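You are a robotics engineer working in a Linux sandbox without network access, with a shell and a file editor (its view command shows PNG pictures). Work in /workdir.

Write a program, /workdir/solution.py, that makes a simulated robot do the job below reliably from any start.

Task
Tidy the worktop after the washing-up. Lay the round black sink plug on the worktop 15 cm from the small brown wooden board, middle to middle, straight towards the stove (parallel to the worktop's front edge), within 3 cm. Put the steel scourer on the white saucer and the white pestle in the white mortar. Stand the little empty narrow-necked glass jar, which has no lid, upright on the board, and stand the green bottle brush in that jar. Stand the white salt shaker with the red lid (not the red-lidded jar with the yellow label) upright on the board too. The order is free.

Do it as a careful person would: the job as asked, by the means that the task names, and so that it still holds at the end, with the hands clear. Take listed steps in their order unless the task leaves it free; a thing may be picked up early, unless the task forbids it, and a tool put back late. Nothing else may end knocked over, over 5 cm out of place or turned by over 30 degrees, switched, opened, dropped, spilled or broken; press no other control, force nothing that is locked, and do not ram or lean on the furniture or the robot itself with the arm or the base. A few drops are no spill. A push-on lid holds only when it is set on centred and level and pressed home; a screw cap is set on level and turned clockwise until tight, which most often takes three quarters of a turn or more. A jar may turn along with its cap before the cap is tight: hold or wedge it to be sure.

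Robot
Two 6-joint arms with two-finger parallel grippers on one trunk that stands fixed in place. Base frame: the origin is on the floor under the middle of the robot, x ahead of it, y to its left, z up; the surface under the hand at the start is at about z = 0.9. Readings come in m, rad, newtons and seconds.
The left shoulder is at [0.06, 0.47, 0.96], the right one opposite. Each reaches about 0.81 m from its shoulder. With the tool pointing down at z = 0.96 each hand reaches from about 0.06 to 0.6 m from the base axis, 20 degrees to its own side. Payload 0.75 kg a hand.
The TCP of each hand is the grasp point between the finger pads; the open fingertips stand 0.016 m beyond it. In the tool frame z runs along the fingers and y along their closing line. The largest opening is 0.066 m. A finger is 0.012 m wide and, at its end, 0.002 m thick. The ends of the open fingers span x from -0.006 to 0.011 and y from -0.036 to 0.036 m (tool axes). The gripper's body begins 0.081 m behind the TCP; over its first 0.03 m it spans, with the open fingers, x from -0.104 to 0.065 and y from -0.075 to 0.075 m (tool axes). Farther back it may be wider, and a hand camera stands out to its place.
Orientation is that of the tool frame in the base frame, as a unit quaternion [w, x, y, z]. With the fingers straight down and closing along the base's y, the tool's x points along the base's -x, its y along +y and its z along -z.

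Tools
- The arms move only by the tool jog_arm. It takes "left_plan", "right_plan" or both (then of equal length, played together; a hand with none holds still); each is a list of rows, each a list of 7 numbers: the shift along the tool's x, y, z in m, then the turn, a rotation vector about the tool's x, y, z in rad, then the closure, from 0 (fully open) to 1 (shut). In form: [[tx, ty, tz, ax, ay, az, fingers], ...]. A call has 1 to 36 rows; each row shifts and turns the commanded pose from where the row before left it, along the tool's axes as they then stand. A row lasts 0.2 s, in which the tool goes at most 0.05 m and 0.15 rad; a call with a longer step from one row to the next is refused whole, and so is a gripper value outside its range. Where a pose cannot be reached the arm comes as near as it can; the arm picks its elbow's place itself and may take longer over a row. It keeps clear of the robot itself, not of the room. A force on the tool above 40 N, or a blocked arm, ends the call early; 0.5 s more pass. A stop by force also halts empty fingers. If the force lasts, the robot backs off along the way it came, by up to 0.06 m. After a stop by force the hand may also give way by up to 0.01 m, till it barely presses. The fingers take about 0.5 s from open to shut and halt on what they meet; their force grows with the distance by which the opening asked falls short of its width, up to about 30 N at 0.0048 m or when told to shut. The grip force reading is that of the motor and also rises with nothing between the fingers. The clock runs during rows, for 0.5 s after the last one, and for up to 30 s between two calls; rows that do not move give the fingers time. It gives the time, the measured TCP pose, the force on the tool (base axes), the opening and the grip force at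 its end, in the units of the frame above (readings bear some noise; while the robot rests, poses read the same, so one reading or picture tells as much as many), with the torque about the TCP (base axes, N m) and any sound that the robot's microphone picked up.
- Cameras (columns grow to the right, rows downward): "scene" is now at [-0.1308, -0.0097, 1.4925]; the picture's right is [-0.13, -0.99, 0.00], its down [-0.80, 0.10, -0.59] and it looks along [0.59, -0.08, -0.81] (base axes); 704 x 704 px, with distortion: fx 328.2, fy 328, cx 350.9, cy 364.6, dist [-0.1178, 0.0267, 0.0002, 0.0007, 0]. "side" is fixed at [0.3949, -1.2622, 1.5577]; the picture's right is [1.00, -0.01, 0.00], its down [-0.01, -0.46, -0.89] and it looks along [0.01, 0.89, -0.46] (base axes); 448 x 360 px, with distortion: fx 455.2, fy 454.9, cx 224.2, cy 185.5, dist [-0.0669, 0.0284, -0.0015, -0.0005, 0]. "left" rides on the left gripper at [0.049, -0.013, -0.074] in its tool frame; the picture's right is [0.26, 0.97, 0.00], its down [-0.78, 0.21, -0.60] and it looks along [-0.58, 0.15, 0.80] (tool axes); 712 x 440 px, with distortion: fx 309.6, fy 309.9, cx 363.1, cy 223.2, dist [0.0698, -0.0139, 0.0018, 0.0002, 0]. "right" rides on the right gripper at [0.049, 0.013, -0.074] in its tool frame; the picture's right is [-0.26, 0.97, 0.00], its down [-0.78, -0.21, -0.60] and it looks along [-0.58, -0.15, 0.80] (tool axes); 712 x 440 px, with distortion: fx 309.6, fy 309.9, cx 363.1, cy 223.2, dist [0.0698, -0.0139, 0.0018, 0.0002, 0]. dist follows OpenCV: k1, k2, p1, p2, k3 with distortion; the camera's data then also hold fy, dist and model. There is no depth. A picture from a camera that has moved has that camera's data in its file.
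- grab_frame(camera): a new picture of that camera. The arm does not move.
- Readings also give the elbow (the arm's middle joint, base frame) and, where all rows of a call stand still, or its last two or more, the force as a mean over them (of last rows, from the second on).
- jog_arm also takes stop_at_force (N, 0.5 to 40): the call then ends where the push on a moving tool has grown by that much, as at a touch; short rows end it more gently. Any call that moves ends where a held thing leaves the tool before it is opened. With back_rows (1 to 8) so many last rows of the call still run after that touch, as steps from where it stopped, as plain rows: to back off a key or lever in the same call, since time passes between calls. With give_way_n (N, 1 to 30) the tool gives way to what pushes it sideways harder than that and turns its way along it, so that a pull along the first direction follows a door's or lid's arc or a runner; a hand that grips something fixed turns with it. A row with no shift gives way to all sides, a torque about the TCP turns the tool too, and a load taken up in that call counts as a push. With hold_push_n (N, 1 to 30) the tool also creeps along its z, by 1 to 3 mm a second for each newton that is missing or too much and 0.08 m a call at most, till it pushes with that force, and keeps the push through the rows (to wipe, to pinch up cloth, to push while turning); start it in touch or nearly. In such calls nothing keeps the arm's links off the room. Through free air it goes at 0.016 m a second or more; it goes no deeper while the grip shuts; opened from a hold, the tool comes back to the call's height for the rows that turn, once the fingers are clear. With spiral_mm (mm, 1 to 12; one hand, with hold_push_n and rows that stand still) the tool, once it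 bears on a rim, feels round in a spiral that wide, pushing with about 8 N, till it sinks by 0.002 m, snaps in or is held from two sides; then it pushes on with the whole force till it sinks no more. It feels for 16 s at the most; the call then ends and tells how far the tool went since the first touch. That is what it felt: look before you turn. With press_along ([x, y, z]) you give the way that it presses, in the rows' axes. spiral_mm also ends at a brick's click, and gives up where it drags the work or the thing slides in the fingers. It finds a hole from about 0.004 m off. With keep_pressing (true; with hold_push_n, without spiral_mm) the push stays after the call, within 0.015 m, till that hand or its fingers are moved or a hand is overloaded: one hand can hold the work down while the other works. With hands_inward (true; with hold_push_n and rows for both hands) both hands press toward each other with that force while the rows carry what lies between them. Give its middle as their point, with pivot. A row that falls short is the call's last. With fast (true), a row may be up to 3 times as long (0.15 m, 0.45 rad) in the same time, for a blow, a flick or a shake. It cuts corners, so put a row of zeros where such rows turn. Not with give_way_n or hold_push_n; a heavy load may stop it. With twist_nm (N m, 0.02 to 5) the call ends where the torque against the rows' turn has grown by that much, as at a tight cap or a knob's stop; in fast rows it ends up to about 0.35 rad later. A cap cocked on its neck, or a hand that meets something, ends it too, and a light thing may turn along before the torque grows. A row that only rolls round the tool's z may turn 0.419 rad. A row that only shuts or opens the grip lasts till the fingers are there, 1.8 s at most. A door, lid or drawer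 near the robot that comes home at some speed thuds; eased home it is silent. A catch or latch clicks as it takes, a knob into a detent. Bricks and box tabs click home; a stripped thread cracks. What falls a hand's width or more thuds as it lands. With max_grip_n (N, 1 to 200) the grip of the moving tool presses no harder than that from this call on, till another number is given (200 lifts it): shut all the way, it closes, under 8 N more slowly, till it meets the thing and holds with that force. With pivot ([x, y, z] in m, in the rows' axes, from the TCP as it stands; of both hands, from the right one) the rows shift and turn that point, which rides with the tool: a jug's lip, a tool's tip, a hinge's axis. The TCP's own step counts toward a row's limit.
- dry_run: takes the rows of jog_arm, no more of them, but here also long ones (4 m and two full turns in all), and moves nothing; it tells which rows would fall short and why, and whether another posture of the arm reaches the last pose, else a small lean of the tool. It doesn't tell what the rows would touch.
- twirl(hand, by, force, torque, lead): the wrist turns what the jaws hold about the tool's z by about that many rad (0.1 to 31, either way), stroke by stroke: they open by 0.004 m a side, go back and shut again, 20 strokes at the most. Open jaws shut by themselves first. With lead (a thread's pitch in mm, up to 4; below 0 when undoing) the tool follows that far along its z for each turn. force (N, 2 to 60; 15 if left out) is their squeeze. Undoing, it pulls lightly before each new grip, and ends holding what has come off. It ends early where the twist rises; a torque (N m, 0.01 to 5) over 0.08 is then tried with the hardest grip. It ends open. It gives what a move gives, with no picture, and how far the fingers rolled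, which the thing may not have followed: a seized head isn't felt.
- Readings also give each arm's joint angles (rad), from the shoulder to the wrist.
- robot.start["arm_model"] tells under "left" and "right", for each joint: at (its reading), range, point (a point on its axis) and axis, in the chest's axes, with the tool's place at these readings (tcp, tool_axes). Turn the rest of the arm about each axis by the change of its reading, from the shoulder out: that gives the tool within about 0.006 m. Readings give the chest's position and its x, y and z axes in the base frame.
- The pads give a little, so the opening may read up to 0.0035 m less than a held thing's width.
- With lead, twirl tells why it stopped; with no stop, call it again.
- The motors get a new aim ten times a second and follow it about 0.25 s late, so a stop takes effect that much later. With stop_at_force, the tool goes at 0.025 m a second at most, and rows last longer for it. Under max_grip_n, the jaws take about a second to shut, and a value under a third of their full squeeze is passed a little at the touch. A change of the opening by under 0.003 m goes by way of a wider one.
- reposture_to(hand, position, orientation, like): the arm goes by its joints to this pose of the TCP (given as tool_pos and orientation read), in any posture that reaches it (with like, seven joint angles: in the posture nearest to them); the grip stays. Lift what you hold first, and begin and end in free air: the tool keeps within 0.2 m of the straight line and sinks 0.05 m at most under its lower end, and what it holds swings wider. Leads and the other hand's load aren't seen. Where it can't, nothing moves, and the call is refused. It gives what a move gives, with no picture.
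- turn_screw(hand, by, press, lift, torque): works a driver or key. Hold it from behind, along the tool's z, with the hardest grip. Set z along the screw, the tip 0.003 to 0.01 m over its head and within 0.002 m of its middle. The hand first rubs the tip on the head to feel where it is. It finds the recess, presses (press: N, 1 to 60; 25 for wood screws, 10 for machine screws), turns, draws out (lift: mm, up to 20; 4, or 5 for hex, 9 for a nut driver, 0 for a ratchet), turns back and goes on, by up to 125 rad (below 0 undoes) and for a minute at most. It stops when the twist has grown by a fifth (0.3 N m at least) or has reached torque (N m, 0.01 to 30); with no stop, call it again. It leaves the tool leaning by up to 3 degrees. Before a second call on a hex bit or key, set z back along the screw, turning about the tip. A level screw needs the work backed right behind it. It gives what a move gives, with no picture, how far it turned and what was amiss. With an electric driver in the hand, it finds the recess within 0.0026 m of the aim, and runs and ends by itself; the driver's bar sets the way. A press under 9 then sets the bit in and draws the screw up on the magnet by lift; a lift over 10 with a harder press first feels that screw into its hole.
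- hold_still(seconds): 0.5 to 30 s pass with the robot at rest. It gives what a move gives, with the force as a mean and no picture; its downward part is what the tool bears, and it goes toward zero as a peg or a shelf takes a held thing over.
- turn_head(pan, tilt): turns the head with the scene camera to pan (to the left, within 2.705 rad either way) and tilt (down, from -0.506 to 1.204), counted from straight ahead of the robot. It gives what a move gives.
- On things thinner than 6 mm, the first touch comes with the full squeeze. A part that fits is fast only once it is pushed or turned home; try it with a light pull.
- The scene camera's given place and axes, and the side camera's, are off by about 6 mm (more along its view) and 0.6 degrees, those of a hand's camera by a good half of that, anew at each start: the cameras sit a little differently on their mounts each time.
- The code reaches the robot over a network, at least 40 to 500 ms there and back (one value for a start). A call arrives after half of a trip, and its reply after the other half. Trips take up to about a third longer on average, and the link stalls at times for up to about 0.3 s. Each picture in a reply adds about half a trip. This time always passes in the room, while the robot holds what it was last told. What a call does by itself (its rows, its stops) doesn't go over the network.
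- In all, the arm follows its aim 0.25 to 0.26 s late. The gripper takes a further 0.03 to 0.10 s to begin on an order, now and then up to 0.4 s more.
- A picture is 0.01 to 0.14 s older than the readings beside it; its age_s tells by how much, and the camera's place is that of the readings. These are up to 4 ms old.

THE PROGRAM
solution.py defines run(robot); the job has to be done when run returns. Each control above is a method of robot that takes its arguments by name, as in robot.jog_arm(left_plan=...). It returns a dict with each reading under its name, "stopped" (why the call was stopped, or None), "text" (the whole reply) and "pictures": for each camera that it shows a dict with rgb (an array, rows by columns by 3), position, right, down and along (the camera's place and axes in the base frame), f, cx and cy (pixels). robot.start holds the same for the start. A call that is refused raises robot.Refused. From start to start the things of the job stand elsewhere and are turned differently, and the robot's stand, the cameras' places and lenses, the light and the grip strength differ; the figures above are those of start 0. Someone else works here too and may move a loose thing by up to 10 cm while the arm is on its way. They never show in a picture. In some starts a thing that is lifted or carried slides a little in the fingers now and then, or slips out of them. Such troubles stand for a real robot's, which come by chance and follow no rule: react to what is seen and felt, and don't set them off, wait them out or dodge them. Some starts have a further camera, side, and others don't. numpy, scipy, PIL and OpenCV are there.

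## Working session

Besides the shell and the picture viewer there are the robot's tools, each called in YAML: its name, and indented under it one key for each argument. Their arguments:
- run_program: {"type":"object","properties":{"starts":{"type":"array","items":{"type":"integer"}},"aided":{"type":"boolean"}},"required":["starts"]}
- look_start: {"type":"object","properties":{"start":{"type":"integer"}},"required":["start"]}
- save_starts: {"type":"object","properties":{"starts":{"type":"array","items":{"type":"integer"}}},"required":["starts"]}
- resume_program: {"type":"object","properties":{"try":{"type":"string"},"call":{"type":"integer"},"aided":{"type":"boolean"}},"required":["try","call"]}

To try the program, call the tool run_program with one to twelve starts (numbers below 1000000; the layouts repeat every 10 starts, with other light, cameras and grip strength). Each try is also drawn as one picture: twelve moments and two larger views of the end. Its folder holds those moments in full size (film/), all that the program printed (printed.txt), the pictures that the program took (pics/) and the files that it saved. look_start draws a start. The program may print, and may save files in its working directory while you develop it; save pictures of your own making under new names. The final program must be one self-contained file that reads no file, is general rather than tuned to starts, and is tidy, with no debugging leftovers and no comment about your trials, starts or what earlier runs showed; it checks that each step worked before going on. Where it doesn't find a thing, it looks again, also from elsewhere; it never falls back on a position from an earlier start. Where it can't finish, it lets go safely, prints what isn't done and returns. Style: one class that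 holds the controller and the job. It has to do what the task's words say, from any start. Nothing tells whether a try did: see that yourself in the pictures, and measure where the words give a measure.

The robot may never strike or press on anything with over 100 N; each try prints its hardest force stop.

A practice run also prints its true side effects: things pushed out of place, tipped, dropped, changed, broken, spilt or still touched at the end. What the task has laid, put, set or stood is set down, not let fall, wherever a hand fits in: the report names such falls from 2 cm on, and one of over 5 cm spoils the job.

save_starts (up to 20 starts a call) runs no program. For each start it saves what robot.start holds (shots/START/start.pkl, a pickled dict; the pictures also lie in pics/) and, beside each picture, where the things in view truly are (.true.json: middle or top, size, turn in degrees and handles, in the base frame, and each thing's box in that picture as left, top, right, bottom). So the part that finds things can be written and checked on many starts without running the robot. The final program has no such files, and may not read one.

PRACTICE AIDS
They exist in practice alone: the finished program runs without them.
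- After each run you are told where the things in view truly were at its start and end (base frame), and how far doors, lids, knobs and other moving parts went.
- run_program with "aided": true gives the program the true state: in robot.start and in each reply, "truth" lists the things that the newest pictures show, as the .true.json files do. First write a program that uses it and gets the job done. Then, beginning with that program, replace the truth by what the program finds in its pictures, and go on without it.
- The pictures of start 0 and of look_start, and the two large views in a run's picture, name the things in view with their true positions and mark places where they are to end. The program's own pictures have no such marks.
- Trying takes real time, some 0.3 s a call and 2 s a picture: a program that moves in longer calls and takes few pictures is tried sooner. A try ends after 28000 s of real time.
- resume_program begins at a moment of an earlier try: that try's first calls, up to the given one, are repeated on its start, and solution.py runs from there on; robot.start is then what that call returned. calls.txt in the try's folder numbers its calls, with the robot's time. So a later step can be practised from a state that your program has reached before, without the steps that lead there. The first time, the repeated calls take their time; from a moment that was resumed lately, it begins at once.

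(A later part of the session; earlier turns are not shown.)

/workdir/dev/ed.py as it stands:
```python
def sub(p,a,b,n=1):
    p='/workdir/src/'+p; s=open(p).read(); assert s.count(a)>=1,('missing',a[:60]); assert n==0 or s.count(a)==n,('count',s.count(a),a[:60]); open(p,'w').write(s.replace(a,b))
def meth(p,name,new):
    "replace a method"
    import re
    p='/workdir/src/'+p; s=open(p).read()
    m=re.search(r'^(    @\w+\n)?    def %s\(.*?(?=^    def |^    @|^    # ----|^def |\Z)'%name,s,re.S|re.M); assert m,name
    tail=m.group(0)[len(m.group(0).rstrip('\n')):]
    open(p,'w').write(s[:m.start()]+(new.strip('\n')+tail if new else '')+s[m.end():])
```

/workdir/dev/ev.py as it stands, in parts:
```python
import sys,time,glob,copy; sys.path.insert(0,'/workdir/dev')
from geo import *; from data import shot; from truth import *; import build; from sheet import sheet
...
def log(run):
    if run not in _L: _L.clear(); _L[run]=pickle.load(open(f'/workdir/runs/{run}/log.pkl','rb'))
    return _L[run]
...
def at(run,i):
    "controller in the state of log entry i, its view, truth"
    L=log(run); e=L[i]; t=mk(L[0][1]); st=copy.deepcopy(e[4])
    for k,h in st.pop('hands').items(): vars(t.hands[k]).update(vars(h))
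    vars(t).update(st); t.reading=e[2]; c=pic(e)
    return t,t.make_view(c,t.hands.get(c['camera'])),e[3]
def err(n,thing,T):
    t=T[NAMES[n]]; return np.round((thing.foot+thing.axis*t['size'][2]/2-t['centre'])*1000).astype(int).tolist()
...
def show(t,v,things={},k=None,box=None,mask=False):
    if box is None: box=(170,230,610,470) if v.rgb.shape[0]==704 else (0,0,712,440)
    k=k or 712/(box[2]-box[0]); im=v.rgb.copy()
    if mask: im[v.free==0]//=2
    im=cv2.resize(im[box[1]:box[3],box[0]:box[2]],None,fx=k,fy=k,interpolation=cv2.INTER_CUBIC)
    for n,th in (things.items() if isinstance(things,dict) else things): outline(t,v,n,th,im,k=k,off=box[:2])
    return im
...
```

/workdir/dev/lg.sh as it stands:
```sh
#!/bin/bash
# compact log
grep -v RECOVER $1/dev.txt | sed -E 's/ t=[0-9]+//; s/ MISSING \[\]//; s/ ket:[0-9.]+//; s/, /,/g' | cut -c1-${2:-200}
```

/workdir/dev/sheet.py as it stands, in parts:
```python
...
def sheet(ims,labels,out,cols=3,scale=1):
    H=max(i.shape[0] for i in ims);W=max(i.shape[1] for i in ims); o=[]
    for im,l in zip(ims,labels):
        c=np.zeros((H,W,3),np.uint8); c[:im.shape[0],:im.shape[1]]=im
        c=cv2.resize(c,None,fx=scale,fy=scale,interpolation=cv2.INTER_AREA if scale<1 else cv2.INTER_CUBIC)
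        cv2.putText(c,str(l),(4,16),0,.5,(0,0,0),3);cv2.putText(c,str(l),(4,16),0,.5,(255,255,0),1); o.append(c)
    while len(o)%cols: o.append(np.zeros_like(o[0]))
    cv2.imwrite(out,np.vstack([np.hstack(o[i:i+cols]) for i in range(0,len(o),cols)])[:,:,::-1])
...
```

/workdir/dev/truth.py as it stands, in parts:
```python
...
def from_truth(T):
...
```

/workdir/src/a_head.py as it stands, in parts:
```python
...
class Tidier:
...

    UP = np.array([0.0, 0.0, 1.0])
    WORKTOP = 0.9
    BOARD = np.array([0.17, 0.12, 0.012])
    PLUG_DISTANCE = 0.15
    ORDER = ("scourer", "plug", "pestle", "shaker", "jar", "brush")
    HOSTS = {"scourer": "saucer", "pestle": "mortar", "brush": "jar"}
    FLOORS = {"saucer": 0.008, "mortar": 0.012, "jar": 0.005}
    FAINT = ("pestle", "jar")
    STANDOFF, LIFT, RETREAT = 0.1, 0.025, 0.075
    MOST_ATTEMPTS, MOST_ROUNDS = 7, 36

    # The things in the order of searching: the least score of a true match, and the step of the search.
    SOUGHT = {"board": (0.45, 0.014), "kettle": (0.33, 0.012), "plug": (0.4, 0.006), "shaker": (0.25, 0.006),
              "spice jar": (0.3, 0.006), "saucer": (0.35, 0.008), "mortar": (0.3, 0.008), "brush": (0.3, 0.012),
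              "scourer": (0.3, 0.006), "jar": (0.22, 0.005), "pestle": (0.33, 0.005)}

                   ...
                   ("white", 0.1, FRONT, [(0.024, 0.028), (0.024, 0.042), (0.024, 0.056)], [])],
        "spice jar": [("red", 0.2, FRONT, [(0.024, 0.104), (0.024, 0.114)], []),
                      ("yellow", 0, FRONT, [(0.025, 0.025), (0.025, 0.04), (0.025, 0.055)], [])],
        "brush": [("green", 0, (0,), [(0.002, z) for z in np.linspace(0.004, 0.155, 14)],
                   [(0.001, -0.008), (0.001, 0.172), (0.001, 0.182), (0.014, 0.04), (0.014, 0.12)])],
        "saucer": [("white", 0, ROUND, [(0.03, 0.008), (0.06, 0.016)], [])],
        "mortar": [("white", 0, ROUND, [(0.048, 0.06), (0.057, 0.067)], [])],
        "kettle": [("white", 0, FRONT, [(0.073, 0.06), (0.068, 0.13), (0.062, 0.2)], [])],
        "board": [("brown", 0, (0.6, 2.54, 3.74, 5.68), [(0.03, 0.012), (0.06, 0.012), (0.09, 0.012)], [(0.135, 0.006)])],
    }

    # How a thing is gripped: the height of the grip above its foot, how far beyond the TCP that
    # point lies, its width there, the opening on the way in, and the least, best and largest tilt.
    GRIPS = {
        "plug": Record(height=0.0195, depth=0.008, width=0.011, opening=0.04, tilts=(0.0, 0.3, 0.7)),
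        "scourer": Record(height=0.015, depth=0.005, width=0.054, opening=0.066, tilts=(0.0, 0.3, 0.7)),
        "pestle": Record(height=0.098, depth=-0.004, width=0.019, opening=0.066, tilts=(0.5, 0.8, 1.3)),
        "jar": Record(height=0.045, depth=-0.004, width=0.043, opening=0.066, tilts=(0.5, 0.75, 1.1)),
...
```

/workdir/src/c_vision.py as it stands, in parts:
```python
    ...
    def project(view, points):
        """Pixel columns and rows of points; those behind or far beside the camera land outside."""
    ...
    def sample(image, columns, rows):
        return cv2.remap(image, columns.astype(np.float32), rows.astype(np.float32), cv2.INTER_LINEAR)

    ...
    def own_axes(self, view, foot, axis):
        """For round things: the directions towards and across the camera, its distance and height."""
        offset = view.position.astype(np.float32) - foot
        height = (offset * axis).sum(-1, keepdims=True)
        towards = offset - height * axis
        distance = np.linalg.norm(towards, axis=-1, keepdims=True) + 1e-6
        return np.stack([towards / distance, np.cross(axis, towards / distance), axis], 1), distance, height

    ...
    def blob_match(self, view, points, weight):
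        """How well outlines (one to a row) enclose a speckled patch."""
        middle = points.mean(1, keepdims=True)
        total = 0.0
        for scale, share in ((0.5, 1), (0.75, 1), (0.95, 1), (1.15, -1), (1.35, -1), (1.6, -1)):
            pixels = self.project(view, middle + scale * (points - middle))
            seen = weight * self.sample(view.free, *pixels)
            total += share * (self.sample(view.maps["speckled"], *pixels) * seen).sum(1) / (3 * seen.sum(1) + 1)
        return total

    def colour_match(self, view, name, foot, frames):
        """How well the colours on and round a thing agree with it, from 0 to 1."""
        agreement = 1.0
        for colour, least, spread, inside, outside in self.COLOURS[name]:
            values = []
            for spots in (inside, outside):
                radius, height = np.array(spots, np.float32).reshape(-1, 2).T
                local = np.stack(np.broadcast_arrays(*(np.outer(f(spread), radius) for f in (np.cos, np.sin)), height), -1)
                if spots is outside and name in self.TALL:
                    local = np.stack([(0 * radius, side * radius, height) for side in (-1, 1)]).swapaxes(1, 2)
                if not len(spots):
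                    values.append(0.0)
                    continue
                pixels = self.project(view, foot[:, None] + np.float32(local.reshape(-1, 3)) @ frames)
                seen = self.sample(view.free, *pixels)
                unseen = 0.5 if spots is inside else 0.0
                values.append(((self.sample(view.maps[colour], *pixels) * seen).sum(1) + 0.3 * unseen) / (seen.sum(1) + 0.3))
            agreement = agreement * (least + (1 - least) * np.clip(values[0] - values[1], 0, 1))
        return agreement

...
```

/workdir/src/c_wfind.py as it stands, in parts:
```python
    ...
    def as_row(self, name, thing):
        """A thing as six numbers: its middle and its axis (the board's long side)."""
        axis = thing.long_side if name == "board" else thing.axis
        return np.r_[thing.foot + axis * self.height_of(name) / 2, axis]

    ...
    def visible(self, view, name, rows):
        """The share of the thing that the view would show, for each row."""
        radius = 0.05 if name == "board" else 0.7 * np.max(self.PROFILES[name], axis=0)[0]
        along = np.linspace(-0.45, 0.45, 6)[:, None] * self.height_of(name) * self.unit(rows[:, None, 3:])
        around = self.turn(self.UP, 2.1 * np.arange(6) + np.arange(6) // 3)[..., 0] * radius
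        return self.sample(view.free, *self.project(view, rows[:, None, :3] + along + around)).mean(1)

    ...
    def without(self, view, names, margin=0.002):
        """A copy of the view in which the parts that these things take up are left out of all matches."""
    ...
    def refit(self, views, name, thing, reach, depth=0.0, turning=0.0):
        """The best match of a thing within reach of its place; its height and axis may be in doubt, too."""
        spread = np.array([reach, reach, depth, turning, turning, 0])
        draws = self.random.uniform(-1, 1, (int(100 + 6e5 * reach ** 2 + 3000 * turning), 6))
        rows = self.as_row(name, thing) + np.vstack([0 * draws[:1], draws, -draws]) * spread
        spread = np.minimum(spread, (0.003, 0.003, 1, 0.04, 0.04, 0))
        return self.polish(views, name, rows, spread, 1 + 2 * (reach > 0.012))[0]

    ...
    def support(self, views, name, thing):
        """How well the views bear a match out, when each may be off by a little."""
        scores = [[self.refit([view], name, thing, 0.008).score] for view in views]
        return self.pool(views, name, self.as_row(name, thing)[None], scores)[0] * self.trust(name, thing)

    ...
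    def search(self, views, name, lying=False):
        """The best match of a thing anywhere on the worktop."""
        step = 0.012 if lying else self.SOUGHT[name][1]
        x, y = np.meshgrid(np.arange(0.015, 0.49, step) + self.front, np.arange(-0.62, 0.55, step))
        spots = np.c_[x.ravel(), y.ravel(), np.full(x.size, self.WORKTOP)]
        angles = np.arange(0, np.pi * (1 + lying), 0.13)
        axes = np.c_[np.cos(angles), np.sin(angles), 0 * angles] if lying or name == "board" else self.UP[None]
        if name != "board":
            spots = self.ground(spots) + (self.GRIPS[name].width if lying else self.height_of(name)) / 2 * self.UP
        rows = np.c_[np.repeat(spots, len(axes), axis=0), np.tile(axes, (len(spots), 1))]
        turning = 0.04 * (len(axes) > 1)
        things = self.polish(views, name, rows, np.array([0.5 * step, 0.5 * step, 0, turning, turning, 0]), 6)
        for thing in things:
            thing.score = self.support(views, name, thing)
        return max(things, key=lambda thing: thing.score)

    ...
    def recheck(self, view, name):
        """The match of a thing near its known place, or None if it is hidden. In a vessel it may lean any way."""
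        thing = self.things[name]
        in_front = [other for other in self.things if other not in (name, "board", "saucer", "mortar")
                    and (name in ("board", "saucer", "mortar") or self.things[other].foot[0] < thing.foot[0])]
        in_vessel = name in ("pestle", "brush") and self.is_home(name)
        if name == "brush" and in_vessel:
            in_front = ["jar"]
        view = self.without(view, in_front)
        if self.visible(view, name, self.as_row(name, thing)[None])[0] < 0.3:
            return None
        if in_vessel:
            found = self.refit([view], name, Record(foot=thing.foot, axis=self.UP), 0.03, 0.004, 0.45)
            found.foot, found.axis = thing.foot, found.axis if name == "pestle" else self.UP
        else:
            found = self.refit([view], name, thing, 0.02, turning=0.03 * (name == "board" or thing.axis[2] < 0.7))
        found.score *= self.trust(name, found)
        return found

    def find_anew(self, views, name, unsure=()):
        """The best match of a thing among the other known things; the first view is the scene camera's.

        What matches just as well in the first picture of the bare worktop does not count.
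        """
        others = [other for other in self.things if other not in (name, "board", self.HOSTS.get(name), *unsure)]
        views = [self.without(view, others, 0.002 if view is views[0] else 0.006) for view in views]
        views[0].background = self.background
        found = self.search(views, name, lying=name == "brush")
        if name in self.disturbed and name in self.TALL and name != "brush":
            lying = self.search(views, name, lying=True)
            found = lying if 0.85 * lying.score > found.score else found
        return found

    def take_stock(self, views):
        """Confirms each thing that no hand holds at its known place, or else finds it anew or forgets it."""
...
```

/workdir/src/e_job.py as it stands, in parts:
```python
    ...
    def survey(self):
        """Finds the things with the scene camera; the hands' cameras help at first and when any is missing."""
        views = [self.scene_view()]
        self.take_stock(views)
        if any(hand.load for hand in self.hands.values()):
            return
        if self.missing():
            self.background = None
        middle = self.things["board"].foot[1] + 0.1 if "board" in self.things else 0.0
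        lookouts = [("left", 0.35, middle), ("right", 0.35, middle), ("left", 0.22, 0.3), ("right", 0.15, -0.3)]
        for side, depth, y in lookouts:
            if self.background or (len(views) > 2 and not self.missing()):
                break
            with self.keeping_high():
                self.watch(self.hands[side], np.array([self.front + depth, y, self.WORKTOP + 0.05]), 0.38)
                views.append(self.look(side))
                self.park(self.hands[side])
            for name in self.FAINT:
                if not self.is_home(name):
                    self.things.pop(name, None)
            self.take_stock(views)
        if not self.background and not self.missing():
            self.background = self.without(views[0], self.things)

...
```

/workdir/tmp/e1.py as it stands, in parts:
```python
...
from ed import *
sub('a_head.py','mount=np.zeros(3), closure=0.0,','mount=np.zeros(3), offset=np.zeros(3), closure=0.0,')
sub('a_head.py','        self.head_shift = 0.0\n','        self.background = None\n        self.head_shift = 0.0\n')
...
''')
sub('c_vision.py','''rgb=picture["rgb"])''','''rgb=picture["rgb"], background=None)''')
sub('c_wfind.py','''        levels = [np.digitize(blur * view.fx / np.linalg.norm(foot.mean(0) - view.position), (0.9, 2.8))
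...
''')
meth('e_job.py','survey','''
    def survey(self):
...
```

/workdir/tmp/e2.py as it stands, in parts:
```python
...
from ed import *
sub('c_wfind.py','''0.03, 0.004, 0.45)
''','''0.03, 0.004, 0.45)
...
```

```bash
cd /workdir; ls runs | tail -8; echo; dev/lg.sh runs/010_start2 190 | grep -v examine | awk '/PICK shaker/{f=1} f' | cut -c1-190 | head -70
```

```text
008_start7
009_start0
010_start1
010_start2
010_start3
010_start4
010_start5
010_start6

193 PICK shaker left tilt 1.00 cost 0.7 [637.0,11.2,900.0]
208 #45   picked width 0.0422 truth [0.631,0.015,0.975] 1 err [5,-1,1]
208 PUT shaker True cost 0.3 [381.2,-26.4,912.0]
211 SETBACK the board has been moved
212 #47 stock 1 boa:0.52[32,-5] sau:0.61[-5,-5] mor:0.57[4,-2] bru:0.99[3,-5] spi:0.55 sco*:0.47[6,4] plu:0.89[1,-4] pes*:0.69[1,8] jar:0.80[3,-5] MISSING ['shaker']
212 PUT shaker True cost 0.2 [412.2,-43.1,912.0]
228    steps [3.1,3.0,2.9,3.5,2.8,3.3,2.5,2.7,0.0,0.5,0.2,-0.1] F [-4,-5,-5,-6,-5,-5,-4,-4,-5,-6,-6,-8,-2]
229 #49   touch width 0.0422 truth [0.408,-0.044,0.968] 0 err [7,-2,0]
233 #50   placed width 0.066 truth [0.408,-0.044,0.968] 0 err 
235 #51 stock 1 boa:0.53[1,-5] sau:0.58[-4,-5] mor:0.58[4,-2] bru:0.99[3,-5] spi:0.55 sco*:0.46[6,4] plu*:0.90[1,-4] pes*:0.68[-14,1] jar*:0.66[3,-5] sha:0.63[4,-4]
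235 PICK shaker left tilt 0.90 cost 0.3 [411.5,-48.2,912.0]
247 #55   picked width 0.0418 truth [0.408,-0.043,0.969] 1 err [4,-3,8]
247 PUT shaker True cost 0.3 [381.2,-26.5,912.0]
250 SETBACK the board has been moved
251 #57 stock 1 boa:0.54[32,-5] sau:0.57[-4,-5] mor:0.58[4,-2] bru:0.98[3,-5] spi:0.48 sco*:0.48[6,4] plu:0.89[1,-4] pes*:0.68[-14,1] jar:0.80[3,-5] MISSING ['shaker']
251 PUT shaker True cost 0.1 [412.0,-26.8,912.0]
264    steps [3.4,4.4,2.2,3.2,2.1,-0.1,-0.1,0.0,0.2] F [-6,-5,-5,-6,-6,-6,-8,-10,-11,0]
265 #59   touch width 0.0417 truth [0.41,-0.026,0.968] 1 err [4,-4,9]
269 #60   placed width 0.0658 truth [0.411,-0.027,0.968] 0 err 
271 #61 stock 1 boa:0.48[32,-4] sau:0.57[-4,-5] mor:0.57[4,-2] bru:0.98[3,-5] spi:0.55 sco*:0.47[6,4] plu:0.90[1,-4] pes*:0.68[-15,1] jar:0.75[3,-5] sha*:0.54[3,-4]
271 PICK plug right tilt 0.30 cost 0.0 [340.3,-196.1,900.0]
288 #65   picked width 0.0308 truth [0.326,-0.184,0.932] 7 err [6,-9,-1]
288 PUT plug True cost 0.0 [370.0,-192.2,900.0]
304    steps [3.1,2.4,3.2,3.4,3.0,2.2,3.1,1.5,0.5,0.2,0.1,-0.2] F [-7,-7,-8,-7,-7,-6,-7,-7,-10,-15,-18,-22,-1]
305 #67   touch width 0.0304 truth [0.37,-0.178,0.914] 7 err [7,-9,-2]
309 #68   placed width 0.0515 truth [0.37,-0.178,0.912] 0 err 
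311 #69 stock 1 boa:0.47[32,-5] sau:0.57[-4,-5] mor:0.57[4,-2] bru:0.99[3,-5] spi:0.57 sco*:0.45[6,4] pes*:0.69[-14,1] jar:0.80[3,-5] sha*:0.56[3,-4] plu*:0.90[2,-4]
311 PICK jar right tilt 0.70 cost 0.1 [297.2,-64.1,912.0]
325 #73   picked width 0.0401 truth [0.296,-0.06,0.978] 1 err [-1,-3,2]
325 PUT jar True cost 0.0 [326.1,-42.3,912.0]
340    steps [3.7,2.9,3.3,3.1,2.9,3.5,3.4,1.1,0.4,-0.2,0.0] F [-6,-7,-6,-7,-6,-6,-6,-6,-6,-10,-11,0]
341 #75   touch width 0.0401 truth [0.331,-0.035,0.958] 0 err [-2,-3,1]
345 #76   placed width 0.066 truth [0.331,-0.036,0.958] 0 err 
347 #77 stock 1 boa:0.56[1,-5] sau:0.57[-4,-6] mor:0.58[4,-2] bru:0.98[3,-5] spi:0.55 sco*:0.47[6,4] pes*:0.68[-14,1] sha:0.61[2,-4] plu:0.90[2,-4] jar*:0.60[2,-5]
347 PICK plug right tilt 0.30 cost 0.0 [371.5,-182.4,900.0]
362 #81   picked width 0.0107 truth [0.367,-0.181,0.928] 2 err [0,-2,-2]
362 PUT plug True cost 0.0 [339.5,-192.5,900.0]
381    steps [1.3,1.2,1.3,1.7,2.8,3.3,2.9,3.0,2.6,2.7,1.4,0.4,0.4,0.4,-0.3] F [-4,-5,-6,-6,-7,-6,-7,-7,-7,-6,-7,-12,-15,-18,-24,-2]
382 #83   touch width 0.0107 truth [0.342,-0.188,0.912] 1 err [0,-1,-1]
386 #84   placed width 0.0512 truth [0.341,-0.189,0.912] 0 err 
388 #85 stock 1 boa:0.56[1,-5] sau:0.57[-4,-6] mor:0.58[4,-2] bru:0.99[3,-5] spi:0.56 sco*:0.47[6,4] pes*:0.68[-13,2] sha:0.61[2,-4] jar*:0.65[2,-5] plu*:0.94[1,-5]
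388 PICK brush right tilt 1.85 cost 1.5 [340.9,-250.1,904.5]
406    steps [1.5,1.7,1.7,0.3,0.3,-0.2] F [3,-3,-5,-9,-21,-29,-14]
411 #89   picked width 0.0077 truth [0.339,-0.34,0.934] 89 err [3,-9,3]
411 PUT brush True cost 0.5 [333.4,-40.6,917.0]
420 #92  sight tip-mouth [17.8,-2.4,20.0] axis [-0.041 -0.039  0.998] mid-jar [13.9,-6.1,206.9] true [14.0,-5.0,207.0] 3
425 #94  sight tip-mouth [-2.0,0.7,22.2] axis [-0.027 -0.041  0.999] mid-jar [-4.5,-3.2,209.1] true [-5.0,-2.0,209.0] 3
427 #96  sight tip-mouth [-2.3,0.5,21.7] axis [-0.027 -0.041  0.999] mid-jar [-4.9,-3.4,208.6] true [-5.0,-2.0,209.0] 3
432 #98  sight tip-mouth [1.0,0.4,8.1] axis [-0.039 -0.042  0.998] mid-jar [-2.8,-3.6,195.0] true [-2.0,-3.0,196.0] 3
448    steps [3.8,2.5,3.4,3.6,2.5,3.5,2.6,3.4,2.8,1.0,0.3,0.2,-0.2] F [-6,-8,-8,-7,-7,-6,-7,-7,-6,-8,-8,-9,-11,2]
449 #99   touch width 0.0077 truth [0.331,-0.038,1.012] 4 err [1,-4,-2]
453 #100   placed width 0.0488 truth [0.327,-0.041,1.011] 12 err 
458 #101 stock 1 boa:0.56[1,-5] sau:0.57[-5,-5] mor:0.58[4,-2] spi:0.56 sco*:0.45[6,4] pes*:0.69[-15,1] sha:0.61[2,-4] jar*:0.58[3,-5] plu*:0.93[1,-5] bru*:0.50[6,0]
458 END cpu 47
```

```bash
cd /workdir; echo S4; dev/lg.sh runs/010_start4 200 | grep -E "stock|PICK|offset" | sed -n '1,7p;$p'; echo S5; dev/lg.sh runs/010_start5 200 | awk '/PICK pestle/{f=1} f' | grep -E "stock|PICK|PUT|touch|placed|picked|steps" | head -22
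```

```text
S4
4 #1 stock 1 boa:1.07[5,2] plu:0.93[3,2] sha:0.41[11,5] spi:0.62 sau:0.67[-3,3] mor:0.68[8,10] bru:0.86[9,-2] sco:0.68[259,-189] pes:0.36[3,9] MISSING ['jar']
13 offset [-5.6,1.1,0.0] [([-3.9,1.3,2.9],[3.7,-0.5,1.3]),([-1.3,2.1,-1.8],[-1.7,-0.9,0.6])]
14 #7 stock 1 boa:1.06[-1,3] plu:0.93[-2,3] sha:0.41[5,6] spi:0.62 sau:0.67[-9,4] mor:0.68[2,10] bru:0.87[3,-1] sco:0.65[251,-186] pes:0.35[-3,10] jar:0.25[3,5]
17 #8 stock 2 boa:1.06[-1,3] plu:0.93[-2,3] sha:0.41[5,6] spi:0.63 sau:0.67[-9,4] mor:0.68[2,10] bru:0.87[3,-1] sco:0.65[251,-186] jar:0.32[6,4] pes:0.35[3,3]
20 #9 stock 3 boa:1.06[-1,3] plu:0.93[-2,3] sha:0.41[6,6] spi:0.63 sau:0.67[-9,4] mor:0.68[2,10] bru:0.87[3,-1] sco:0.65[251,-186] jar:0.36[4,5] MISSING ['pestle']
23 #10 stock 4 boa:1.06[-1,3] plu:0.93[-2,3] sha:0.41[6,6] spi:0.63 sau:0.67[-9,4] mor:0.68[2,10] bru:0.87[3,-1] sco:0.65[251,-186] jar:0.35[4,5] pes:0.36[4,3]
23 PICK plug right tilt 0.40 cost 0.1 [377.7,-29.6,900.0]
278 #62 stock 1 boa:1.01[-1,4] spi:0.65 sau:0.67[-9,4] mor:0.72[1,10] sco:0.35[272,-187] plu*:0.95[1,1] pes*:0.48[-18,18] jar*:0.39[2,0] sha*:0.67[2,1] bru*:0.56[-2,4]
S5
109 PICK pestle left tilt 0.80 cost 0.0 [580.5,131.4,900.0]
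124 #29   picked width 0.0164 truth [0.57,0.137,0.993] 1 err [3,0,3]
124 PUT pestle True cost 0.1 [683.6,415.5,912.0]
139    steps [3.3,2.3,3.1,2.3,3.2,3.1,1.7,0.1,0.0,0.2,-0.2] F [-5,-5,-5,-5,-5,-5,-6,-8,-8,-9,-11,-2]
140 #31   touch width 0.0164 truth [0.681,0.41,0.975] 1 err [5,4,4]
144 #32   placed width 0.0584 truth [0.655,0.418,0.954] 58 err 
146 #33 stock 1 boa:0.99[4,-5] sha:0.52[49,1] spi:0.57 sau:0.78[-2,-5] mor:0.52[15,0] bru:1.01[5,-12] jar:0.44[14,-1] sco*:0.41[11,6] plu*:0.96[4,-10] pes*:0.34[1,24]
146 PICK jar left tilt 0.80 cost 0.1 [609.6,249.6,900.0]
162 #37   picked width 0.0403 truth [0.595,0.25,0.975] 1 err [17,-1,1]
162 PUT jar True cost 0.0 [382.6,30.0,912.0]
179    steps [3.2,2.6,3.5,3.1,2.7,3.0,2.7,2.9,2.0,0.7,0.3,0.0,0.0] F [-6,-6,-6,-6,-6,-5,-5,-5,-7,-7,-7,-10,-11,-2]
180 #39   touch width 0.0403 truth [0.37,0.032,0.958] 0 err [15,-5,-1]
184 #40   placed width 0.0661 truth [0.37,0.032,0.958] 0 err 
186 #41 stock 1 boa:0.98[4,-5] sha:0.52[49,1] spi:0.56 sau:0.78[-2,-5] mor:0.56[15,0] bru:1.01[5,-12] sco*:0.40[11,6] plu*:0.96[4,-10] pes:0.57[86,26] jar*:0.50[5,-6]
186 PICK shaker left tilt 1.10 cost 1.1 [740.3,140.2,900.0]
200 #45   picked width 0.0423 truth [0.691,0.138,0.966] 2 err [16,2,0]
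200 PUT shaker True cost 0.8 [469.0,46.0,912.0]
224    steps [2.0,1.9,-0.2,1.7,0.1,2.1,0.0,2.3,3.8,2.2,3.1,4.0,2.8,2.8,2.6,0.6,0.4,0.3,0.4] F [0,-1,-1,-1,-2,-3,-4,-5,-6,-4,-4,-5,-5,-5,-6,-4,-7,-7,-8,-2]
225 #47   touch width 0.0423 truth [0.448,0.042,0.968] 1 err [21,1,-3]
229 #48   placed width 0.0661 truth [0.449,0.041,0.968] 0 err 
231 #49 stock 1 boa:0.88[3,-7] spi:0.53 sau:0.78[-2,-4] mor:0.53[16,0] bru:1.01[5,-12] sco*:0.41[9,7] plu*:0.94[4,-10] pes:0.58[86,26] jar*:0.50[5,-7] sha*:0.65[5,-6]
231 PICK brush right tilt 1.65 cost 0.8 [392.7,-157.2,904.5]
```

```bash
cd /workdir; python3 dev/ev.py 2 o 010_start2:7,47 010_start4:7,8 010_start5:41,7
```

```text
(no output)
```

View /workdir/tmp/s.png

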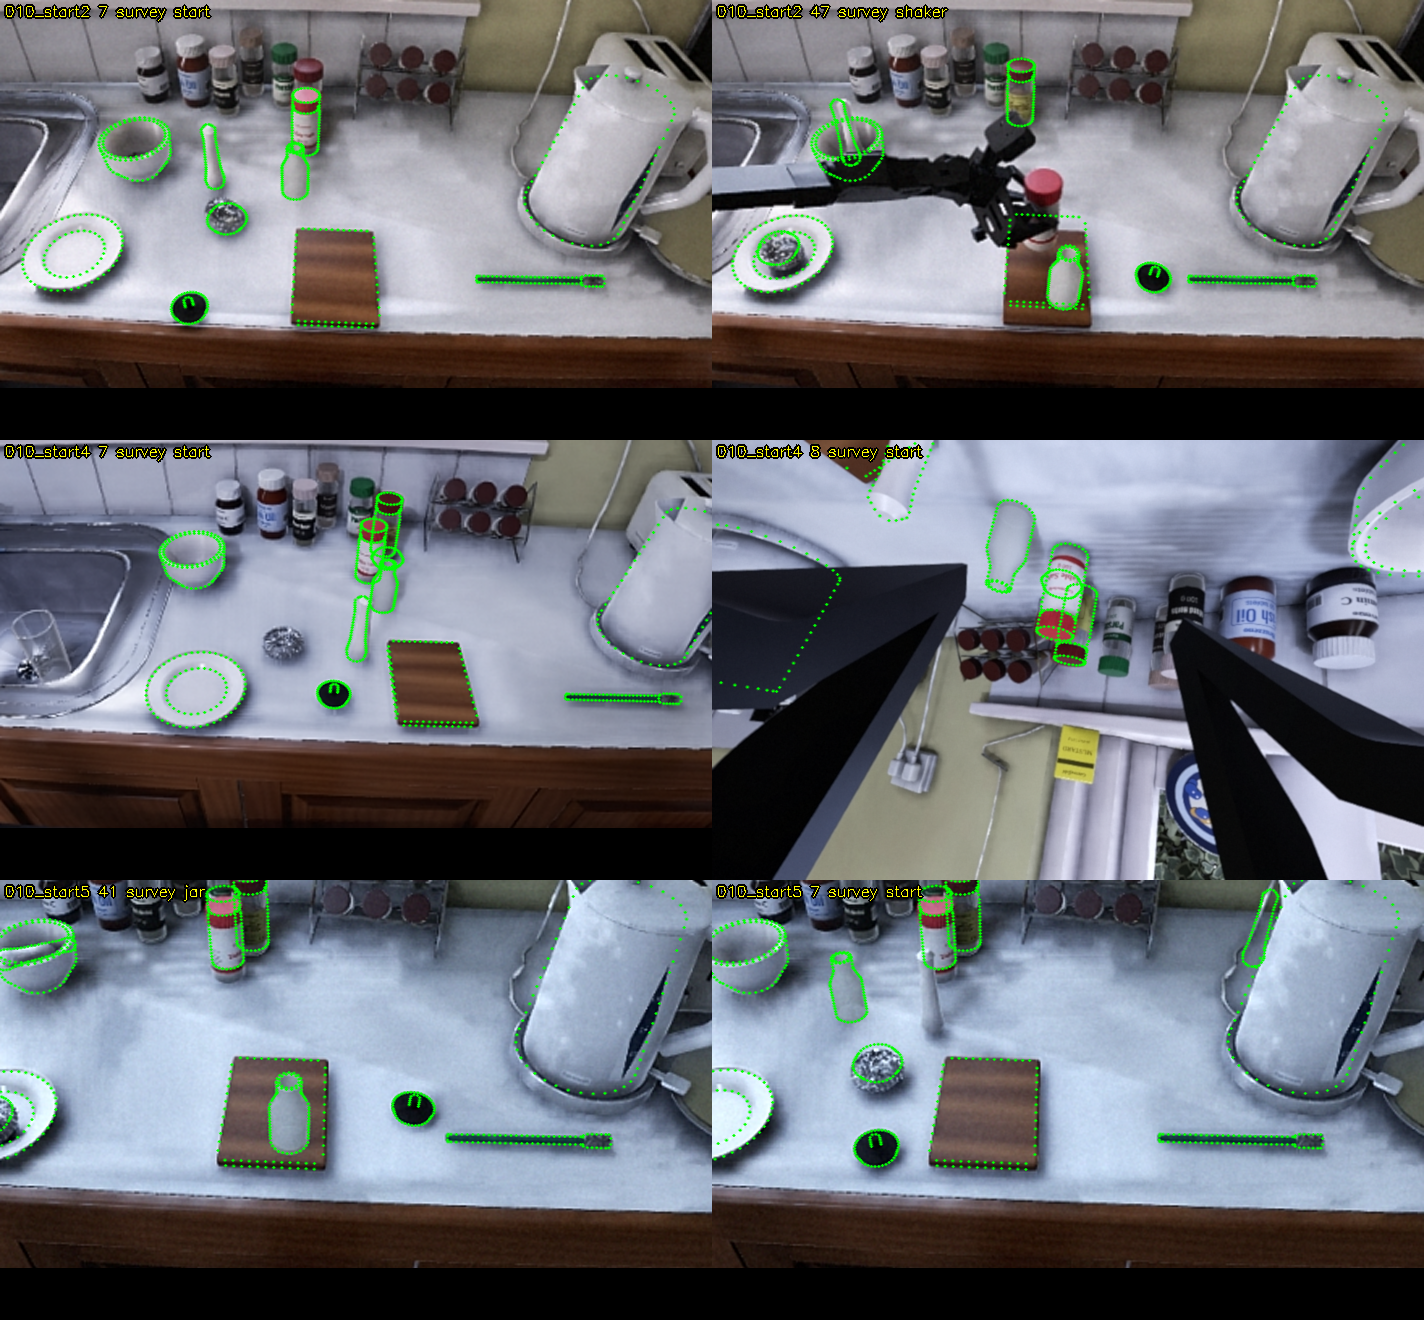

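```bash
cd /workdir; cat > tmp/e3.py <<'EOF'
import sys; sys.path.insert(0,'/workdir/dev')
from ed import *
sub('a_head.py','''        "board": [("brown", 0, (0.6, 2.54, 3.74, 5.68), [(0.03, 0.012), (0.06, 0.012), (0.09, 0.012)], [(0.135, 0.006)])],
''','''        "board": [("brown", 0, (0.6, 2.54, 3.74, 5.68), [(0.03, 0.012), (0.06, 0.012), (0.09, 0.012)], [(0.135, 0.006)]),
                  ("brown", 0.2, (-0.3, 0, 0.3, 2.84, 3.14, 3.44), [(0.04, 0.012), (0.07, 0.012)], [(0.106, 0.006)])],
''')
sub('a_head.py','FAINT = ("pestle", "jar")','FAINT = ("pestle", "jar", "shaker")')
sub('c_vision.py','''                pixels = self.project(view, foot[:, None] + np.float32(local.reshape(-1, 3)) @ frames)
                seen = self.sample(view.free, *pixels)
''','''                points = foot[:, None] + np.float32(local.reshape(-1, 3)) @ frames
                pixels = self.project(view, points)
                seen = self.sample(view.free, *pixels) * (points[..., 0] > self.front + 0.006)
''')
sub('c_vision.py','''            seen = weight * self.sample(view.free, *pixels)
            total += share * (self.sample(view.maps["speckled"], *pixels) * seen).sum(1) / (3 * seen.sum(1) + 1)
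''','''            seen = self.sample(view.free, *pixels)
            speckled = self.sample(view.maps["speckled"], *pixels) * seen + 0.3 * (1 - seen)
            total += share * (speckled * weight).sum(1) / (3 * weight.sum(1) + 1)
''')
sub('c_wfind.py','''        angles = np.arange(0, np.pi''','''        if "kettle" in self.things and name != "kettle":
            beside = spots - self.things["kettle"].foot
            spots = spots[(beside[:, 0] < -0.06) | (beside[:, 1] > 0.13)]
        angles = np.arange(0, np.pi''')
sub('c_wfind.py','''        """The best match of a thing anywhere on the worktop."""''','''        """The best match of a thing anywhere on the worktop but behind the kettle."""''')
sub('c_wfind.py','''        if in_vessel:
            found = self.refit([view], name, Record(foot=thing.foot, axis=self.UP), 0.03, 0.004, 0.45)
            found.foot, found.axis = thing.foot, found.axis if name == "pestle" else self.UP
''','''        if in_vessel:
            view.background = self.background
            standing = Record(foot=thing.foot, axis=self.UP)
            found = self.refit([view], name, standing, 0.03, 0.004, 0.45)
            found.foot, found.axis = thing.foot, self.UP
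            if name == "pestle":
                standing.foot = thing.foot - 0.018 * self.UP
                leaning = self.refit([view], name, standing, 0.025, 0.004, 1.7)
                if leaning.score > found.score:
                    found.axis, found.score = leaning.axis, leaning.score
''')
sub('c_wfind.py','''        others = [other for other in self.things if other not in (name, "board", self.HOSTS.get(name), *unsure)]
''','''        others = [other for other in self.things if other not in (name, "board", *unsure)
                  and (other != "saucer" or name != "scourer")]
''')
sub('e_job.py','self.background = self.without(views[0], self.things)','self.background = self.without(views[0], self.ORDER)')
EOF
python3 tmp/e3.py
cat > dev/t22.py <<'EOF'
# first stock with candidates listed
from ev import *
import os
for run in sys.argv[1:] or sorted(os.path.basename(os.path.dirname(f)) for f in glob.glob('/workdir/runs/*/log.pkl') if f.split('/')[3]>='008'):
    L=log(run); idx=[i for i,e in enumerate(L) if e[0]=='survey start'][:3]
    V=[at(run,i)[1] for i in idx]; t,_,T=at(run,idx[0]); T=L[idx[-1]][3]; t.things={}; t.background=None
    C={}; old=t.polish
    def pol(v,n,rows,sp,count):
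        r=old(v,n,rows,sp,count)
        if count==6: C[n]=r
        return r
    t.polish=pol; c=time.process_time()
    def rep(names):
        o=[]
        for n in names:
            e=[(np.hypot(*err(n,h,T)[:2]),h.score) for h in C[n]]
            good=[x for x in e if x[0]<22]; bad=[x for x in e if x[0]>=22]
            g=max(good,key=lambda x:x[1]) if good else (0,0); b=max(bad,key=lambda x:x[1]) if bad else (0,0)
            o.append('%s %.2f/%.2f@%d%s'%(n[:3],g[1],b[1],b[0],'!' if b[1]>g[1] or n not in t.things else ''))
        return ' '.join(o)
    t.take_stock(V[:1]); a=rep(['board','saucer','mortar','scourer','shaker','jar','pestle'])
    for n in t.FAINT: t.things.pop(n,None)
    t.take_stock(V); print(run[:3]+run[9:],a,'||',rep(['shaker','jar','pestle']),'%.0fs'%(time.process_time()-c))
EOF
cd dev; python3 t22.py
```

```text
0080 boa 1.01/0.00@0 sau 0.59/0.32@273 mor 0.67/0.29@203 sco 0.61/0.00@0 sha 0.54/0.37@31 jar 0.63/0.17@86 pes 0.74/0.47@24 || sha 0.49/0.15@347 jar 0.40/0.17@122 pes 0.59/0.48@25 8s
0087 boa 1.01/0.00@0 sau 0.69/0.33@345 mor 0.53/0.34@312 sco 0.69/0.00@0 sha 0.53/0.26@39 jar 0.49/0.15@254 pes 0.26/0.28@299! || sha 0.49/0.17@100 jar 0.35/0.18@253 pes 0.49/0.30@323 7s
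0101 boa 1.06/0.00@0 sau 0.73/0.42@287 mor 0.71/0.35@278 sco 0.65/0.00@0 sha 0.36/0.10@352 jar 0.44/0.19@130 pes 0.57/0.42@277 || sha 0.31/0.17@182 jar 0.34/0.18@110 pes 0.49/0.48@38 8s
0102 boa 1.07/0.00@0 sau 0.61/0.34@277 mor 0.60/0.32@327 sco 0.55/0.00@0 sha 0.54/0.15@247 jar 0.37/0.22@350 pes 0.52/0.34@56 || sha 0.48/0.16@324 jar 0.44/0.17@195 pes 0.52/0.26@382 8s
0103 boa 0.97/0.00@0 sau 0.50/0.32@24 mor 0.41/0.28@263 sco 0.58/0.00@0 sha 0.65/0.45@38 jar 0.33/0.20@196 pes 0.62/0.53@36 || sha 0.49/0.18@66 jar 0.41/0.22@97 pes 0.58/0.33@27 7s
0104 boa 1.05/0.00@0 sau 0.67/0.67@29 mor 0.68/0.33@358 sco 0.46/0.35@309 sha 0.41/0.38@40 jar 0.22/0.20@175! pes 0.35/0.34@486 || sha 0.42/0.16@422 jar 0.36/0.23@170 pes 0.33/0.30@22! 9s
0105 boa 0.97/0.00@0 sau 0.74/0.46@368 mor 0.58/0.34@313 sco 0.46/0.00@0 sha 0.47/0.49@49! jar 0.40/0.18@42 pes 0.47/0.31@238 || sha 0.49/0.16@424 jar 0.44/0.20@235 pes 0.57/0.26@238 8s
0106 boa 1.04/0.00@0 sau 0.66/0.33@270 mor 0.54/0.32@373 sco 0.71/0.00@0 sha 0.53/0.34@30 jar 0.49/0.25@688 pes 0.50/0.42@187 || sha 0.52/0.17@128 jar 0.46/0.22@688 pes 0.52/0.34@201 7s
```

```bash
cd /workdir; cat > tmp/e4.py <<'EOF'
import sys; sys.path.insert(0,'/workdir/dev')
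from ed import *
sub('c_wfind.py','''        scores = [[self.refit([view], name, thing, 0.008).score] for view in views]
''','''        fits = [self.refit([view], name, thing, 0.008) for view in views]
        scores = [[fit.score * max(1 - (np.linalg.norm(fit.foot - thing.foot) / 0.05) ** 2, 0)] for fit in fits]
''')
EOF
python3 tmp/e4.py; cd dev; cat > t23.py <<'EOF'
from ev import *
ims=[];lab=[]
for run,idx in(('010_start4',(7,8,9,10)),('008_start7',(7,8,9)),('010_start6',(7,))):
  for i in idx:
    t,v,T=at(run,i); th=from_truth(log(run)[11][3])[0]['pestle']; r=t.refit([v],'pestle',th,.015)
    u,w=t.project(v,th.foot+[0,0,.06]); s=45 if v.rgb.shape[0]==704 else 90; u=int(np.clip(u,s,v.rgb.shape[1]-s)); w=int(np.clip(w,s,v.rgb.shape[0]-s))
    box=(u-s,w-s,u+s,w+s); a=show(t,v,{},k=180/s,box=box); b=show(t,v,{'pestle':r},k=180/s,box=box,mask=True)
    ims+=[a]; lab+=['%s %d %.2f vis %.2f'%(run[4:],i,r.score,t.visible(v,'pestle',t.as_row('pestle',r)[None])[0])]
sheet(ims,lab,'/workdir/tmp/s.png',4)
EOF
python3 t23.py
```

```text
(no output)
```

View /workdir/tmp/s.png

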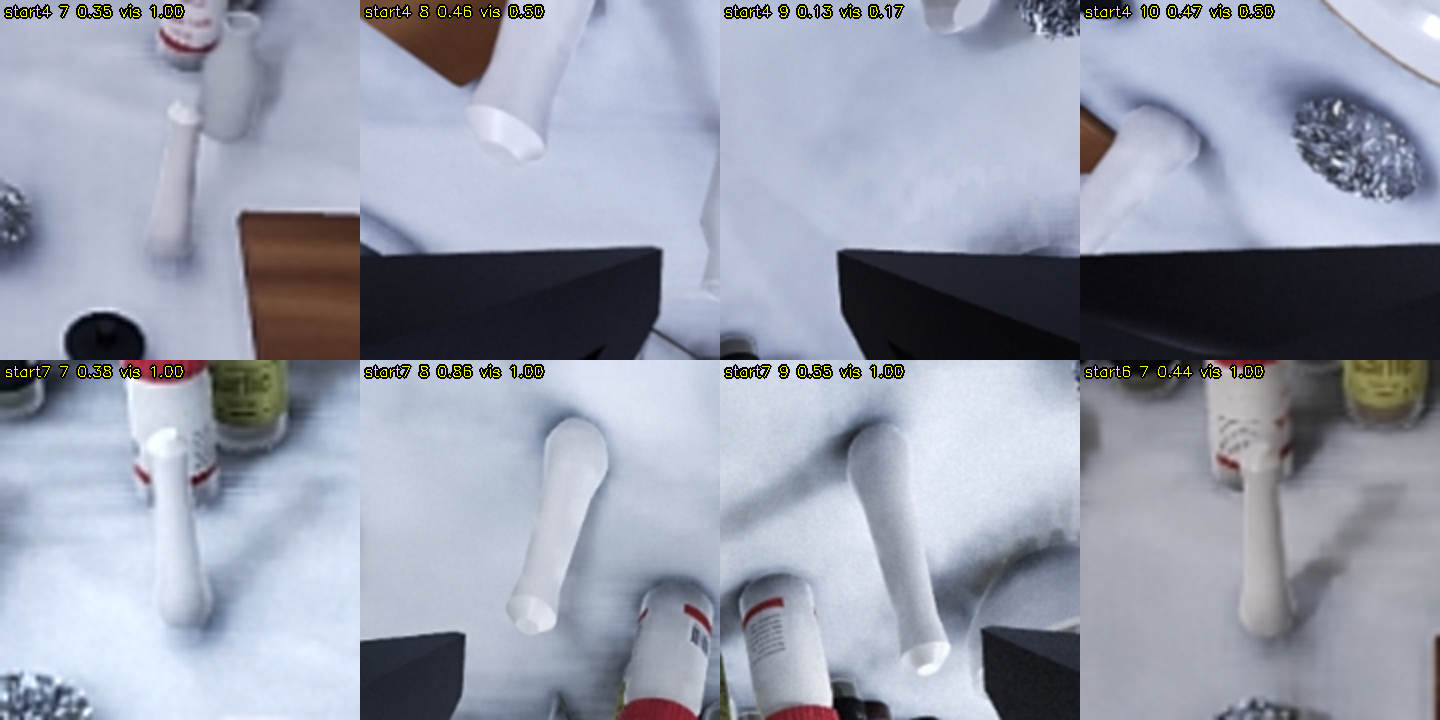

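```bash
cd /workdir/dev; cat > t24.py <<'EOF'
from ev import *
import os
for run in sorted(f.split('/')[3] for f in glob.glob('/workdir/runs/*/log.pkl') if f.split('/')[3]>='008'):
    L=log(run); o=[]
    idx=[i for i,e in enumerate(L) if e[0]=='survey start'][:3]+[i for i,e in enumerate(L) if e[0]=='examine pestle'][:3]
    for i in idx:
        t,v,T=at(run,i); th=from_truth(L[idx[2]][3])[0]['pestle']; r=t.refit([v],'pestle',th,.018,.007*(i>12))
        fr,d,h=t.own_axes(v,np.float32(r.foot)[None],np.float32([[0,0,1]]))
        sm=cv2.GaussianBlur(v.rgb.astype(np.float32),(0,0),.8)+6; lg=np.log(sm/v.white); m=np.float32(lg[...,0]-lg[...,2])
        def val(P):
            px=t.project(v,np.float32(r.foot+np.array(P)@fr[0])[None]); s=t.sample(v.free,*px); return (t.sample(m,*px)*s).sum()/(s.sum()+1e-6)
        a=val([(.012,0,.025),(.01,0,.05),(.009,0,.075),(.009,0,.1)]); b=val([(0,s*.024,z) for s in(-1,1) for z in(.025,.05,.075)])
        o.append('%.3f/%.3f'%(a,b))
    print(run,' '.join(o))
EOF
python3 t24.py
```

```text
008_start0 0.035/-0.006 0.046/0.220 0.018/-0.003 0.010/0.220 0.006/-0.021 0.008/0.098
008_start7 0.020/-0.039 0.045/-0.023 -0.042/-0.011 0.016/-0.044 -0.004/-0.040 -0.005/-0.026
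010_start1 0.038/-0.023 0.040/-0.005 -0.075/0.008 0.031/-0.033 0.038/-0.016 0.027/0.007
010_start2 0.052/-0.012 0.049/-0.018 0.026/-0.009 0.028/-0.020 0.028/-0.012 0.031/-0.017
010_start3 0.007/0.005 0.021/-0.001 -0.037/0.009 0.015/-0.017 0.006/-0.028 -0.007/-0.031
010_start4 0.047/-0.006 0.048/-0.006 0.000/-0.021 0.018/0.202 0.015/0.246 0.012/0.249
010_start5 0.009/-0.029 0.032/-0.043 -0.032/0.001 0.020/-0.022 0.014/0.299 0.007/-0.018
010_start6 0.069/-0.010 0.054/-0.009 0.063/-0.011 0.080/0.009 0.094/0.014 0.088/0.002
```

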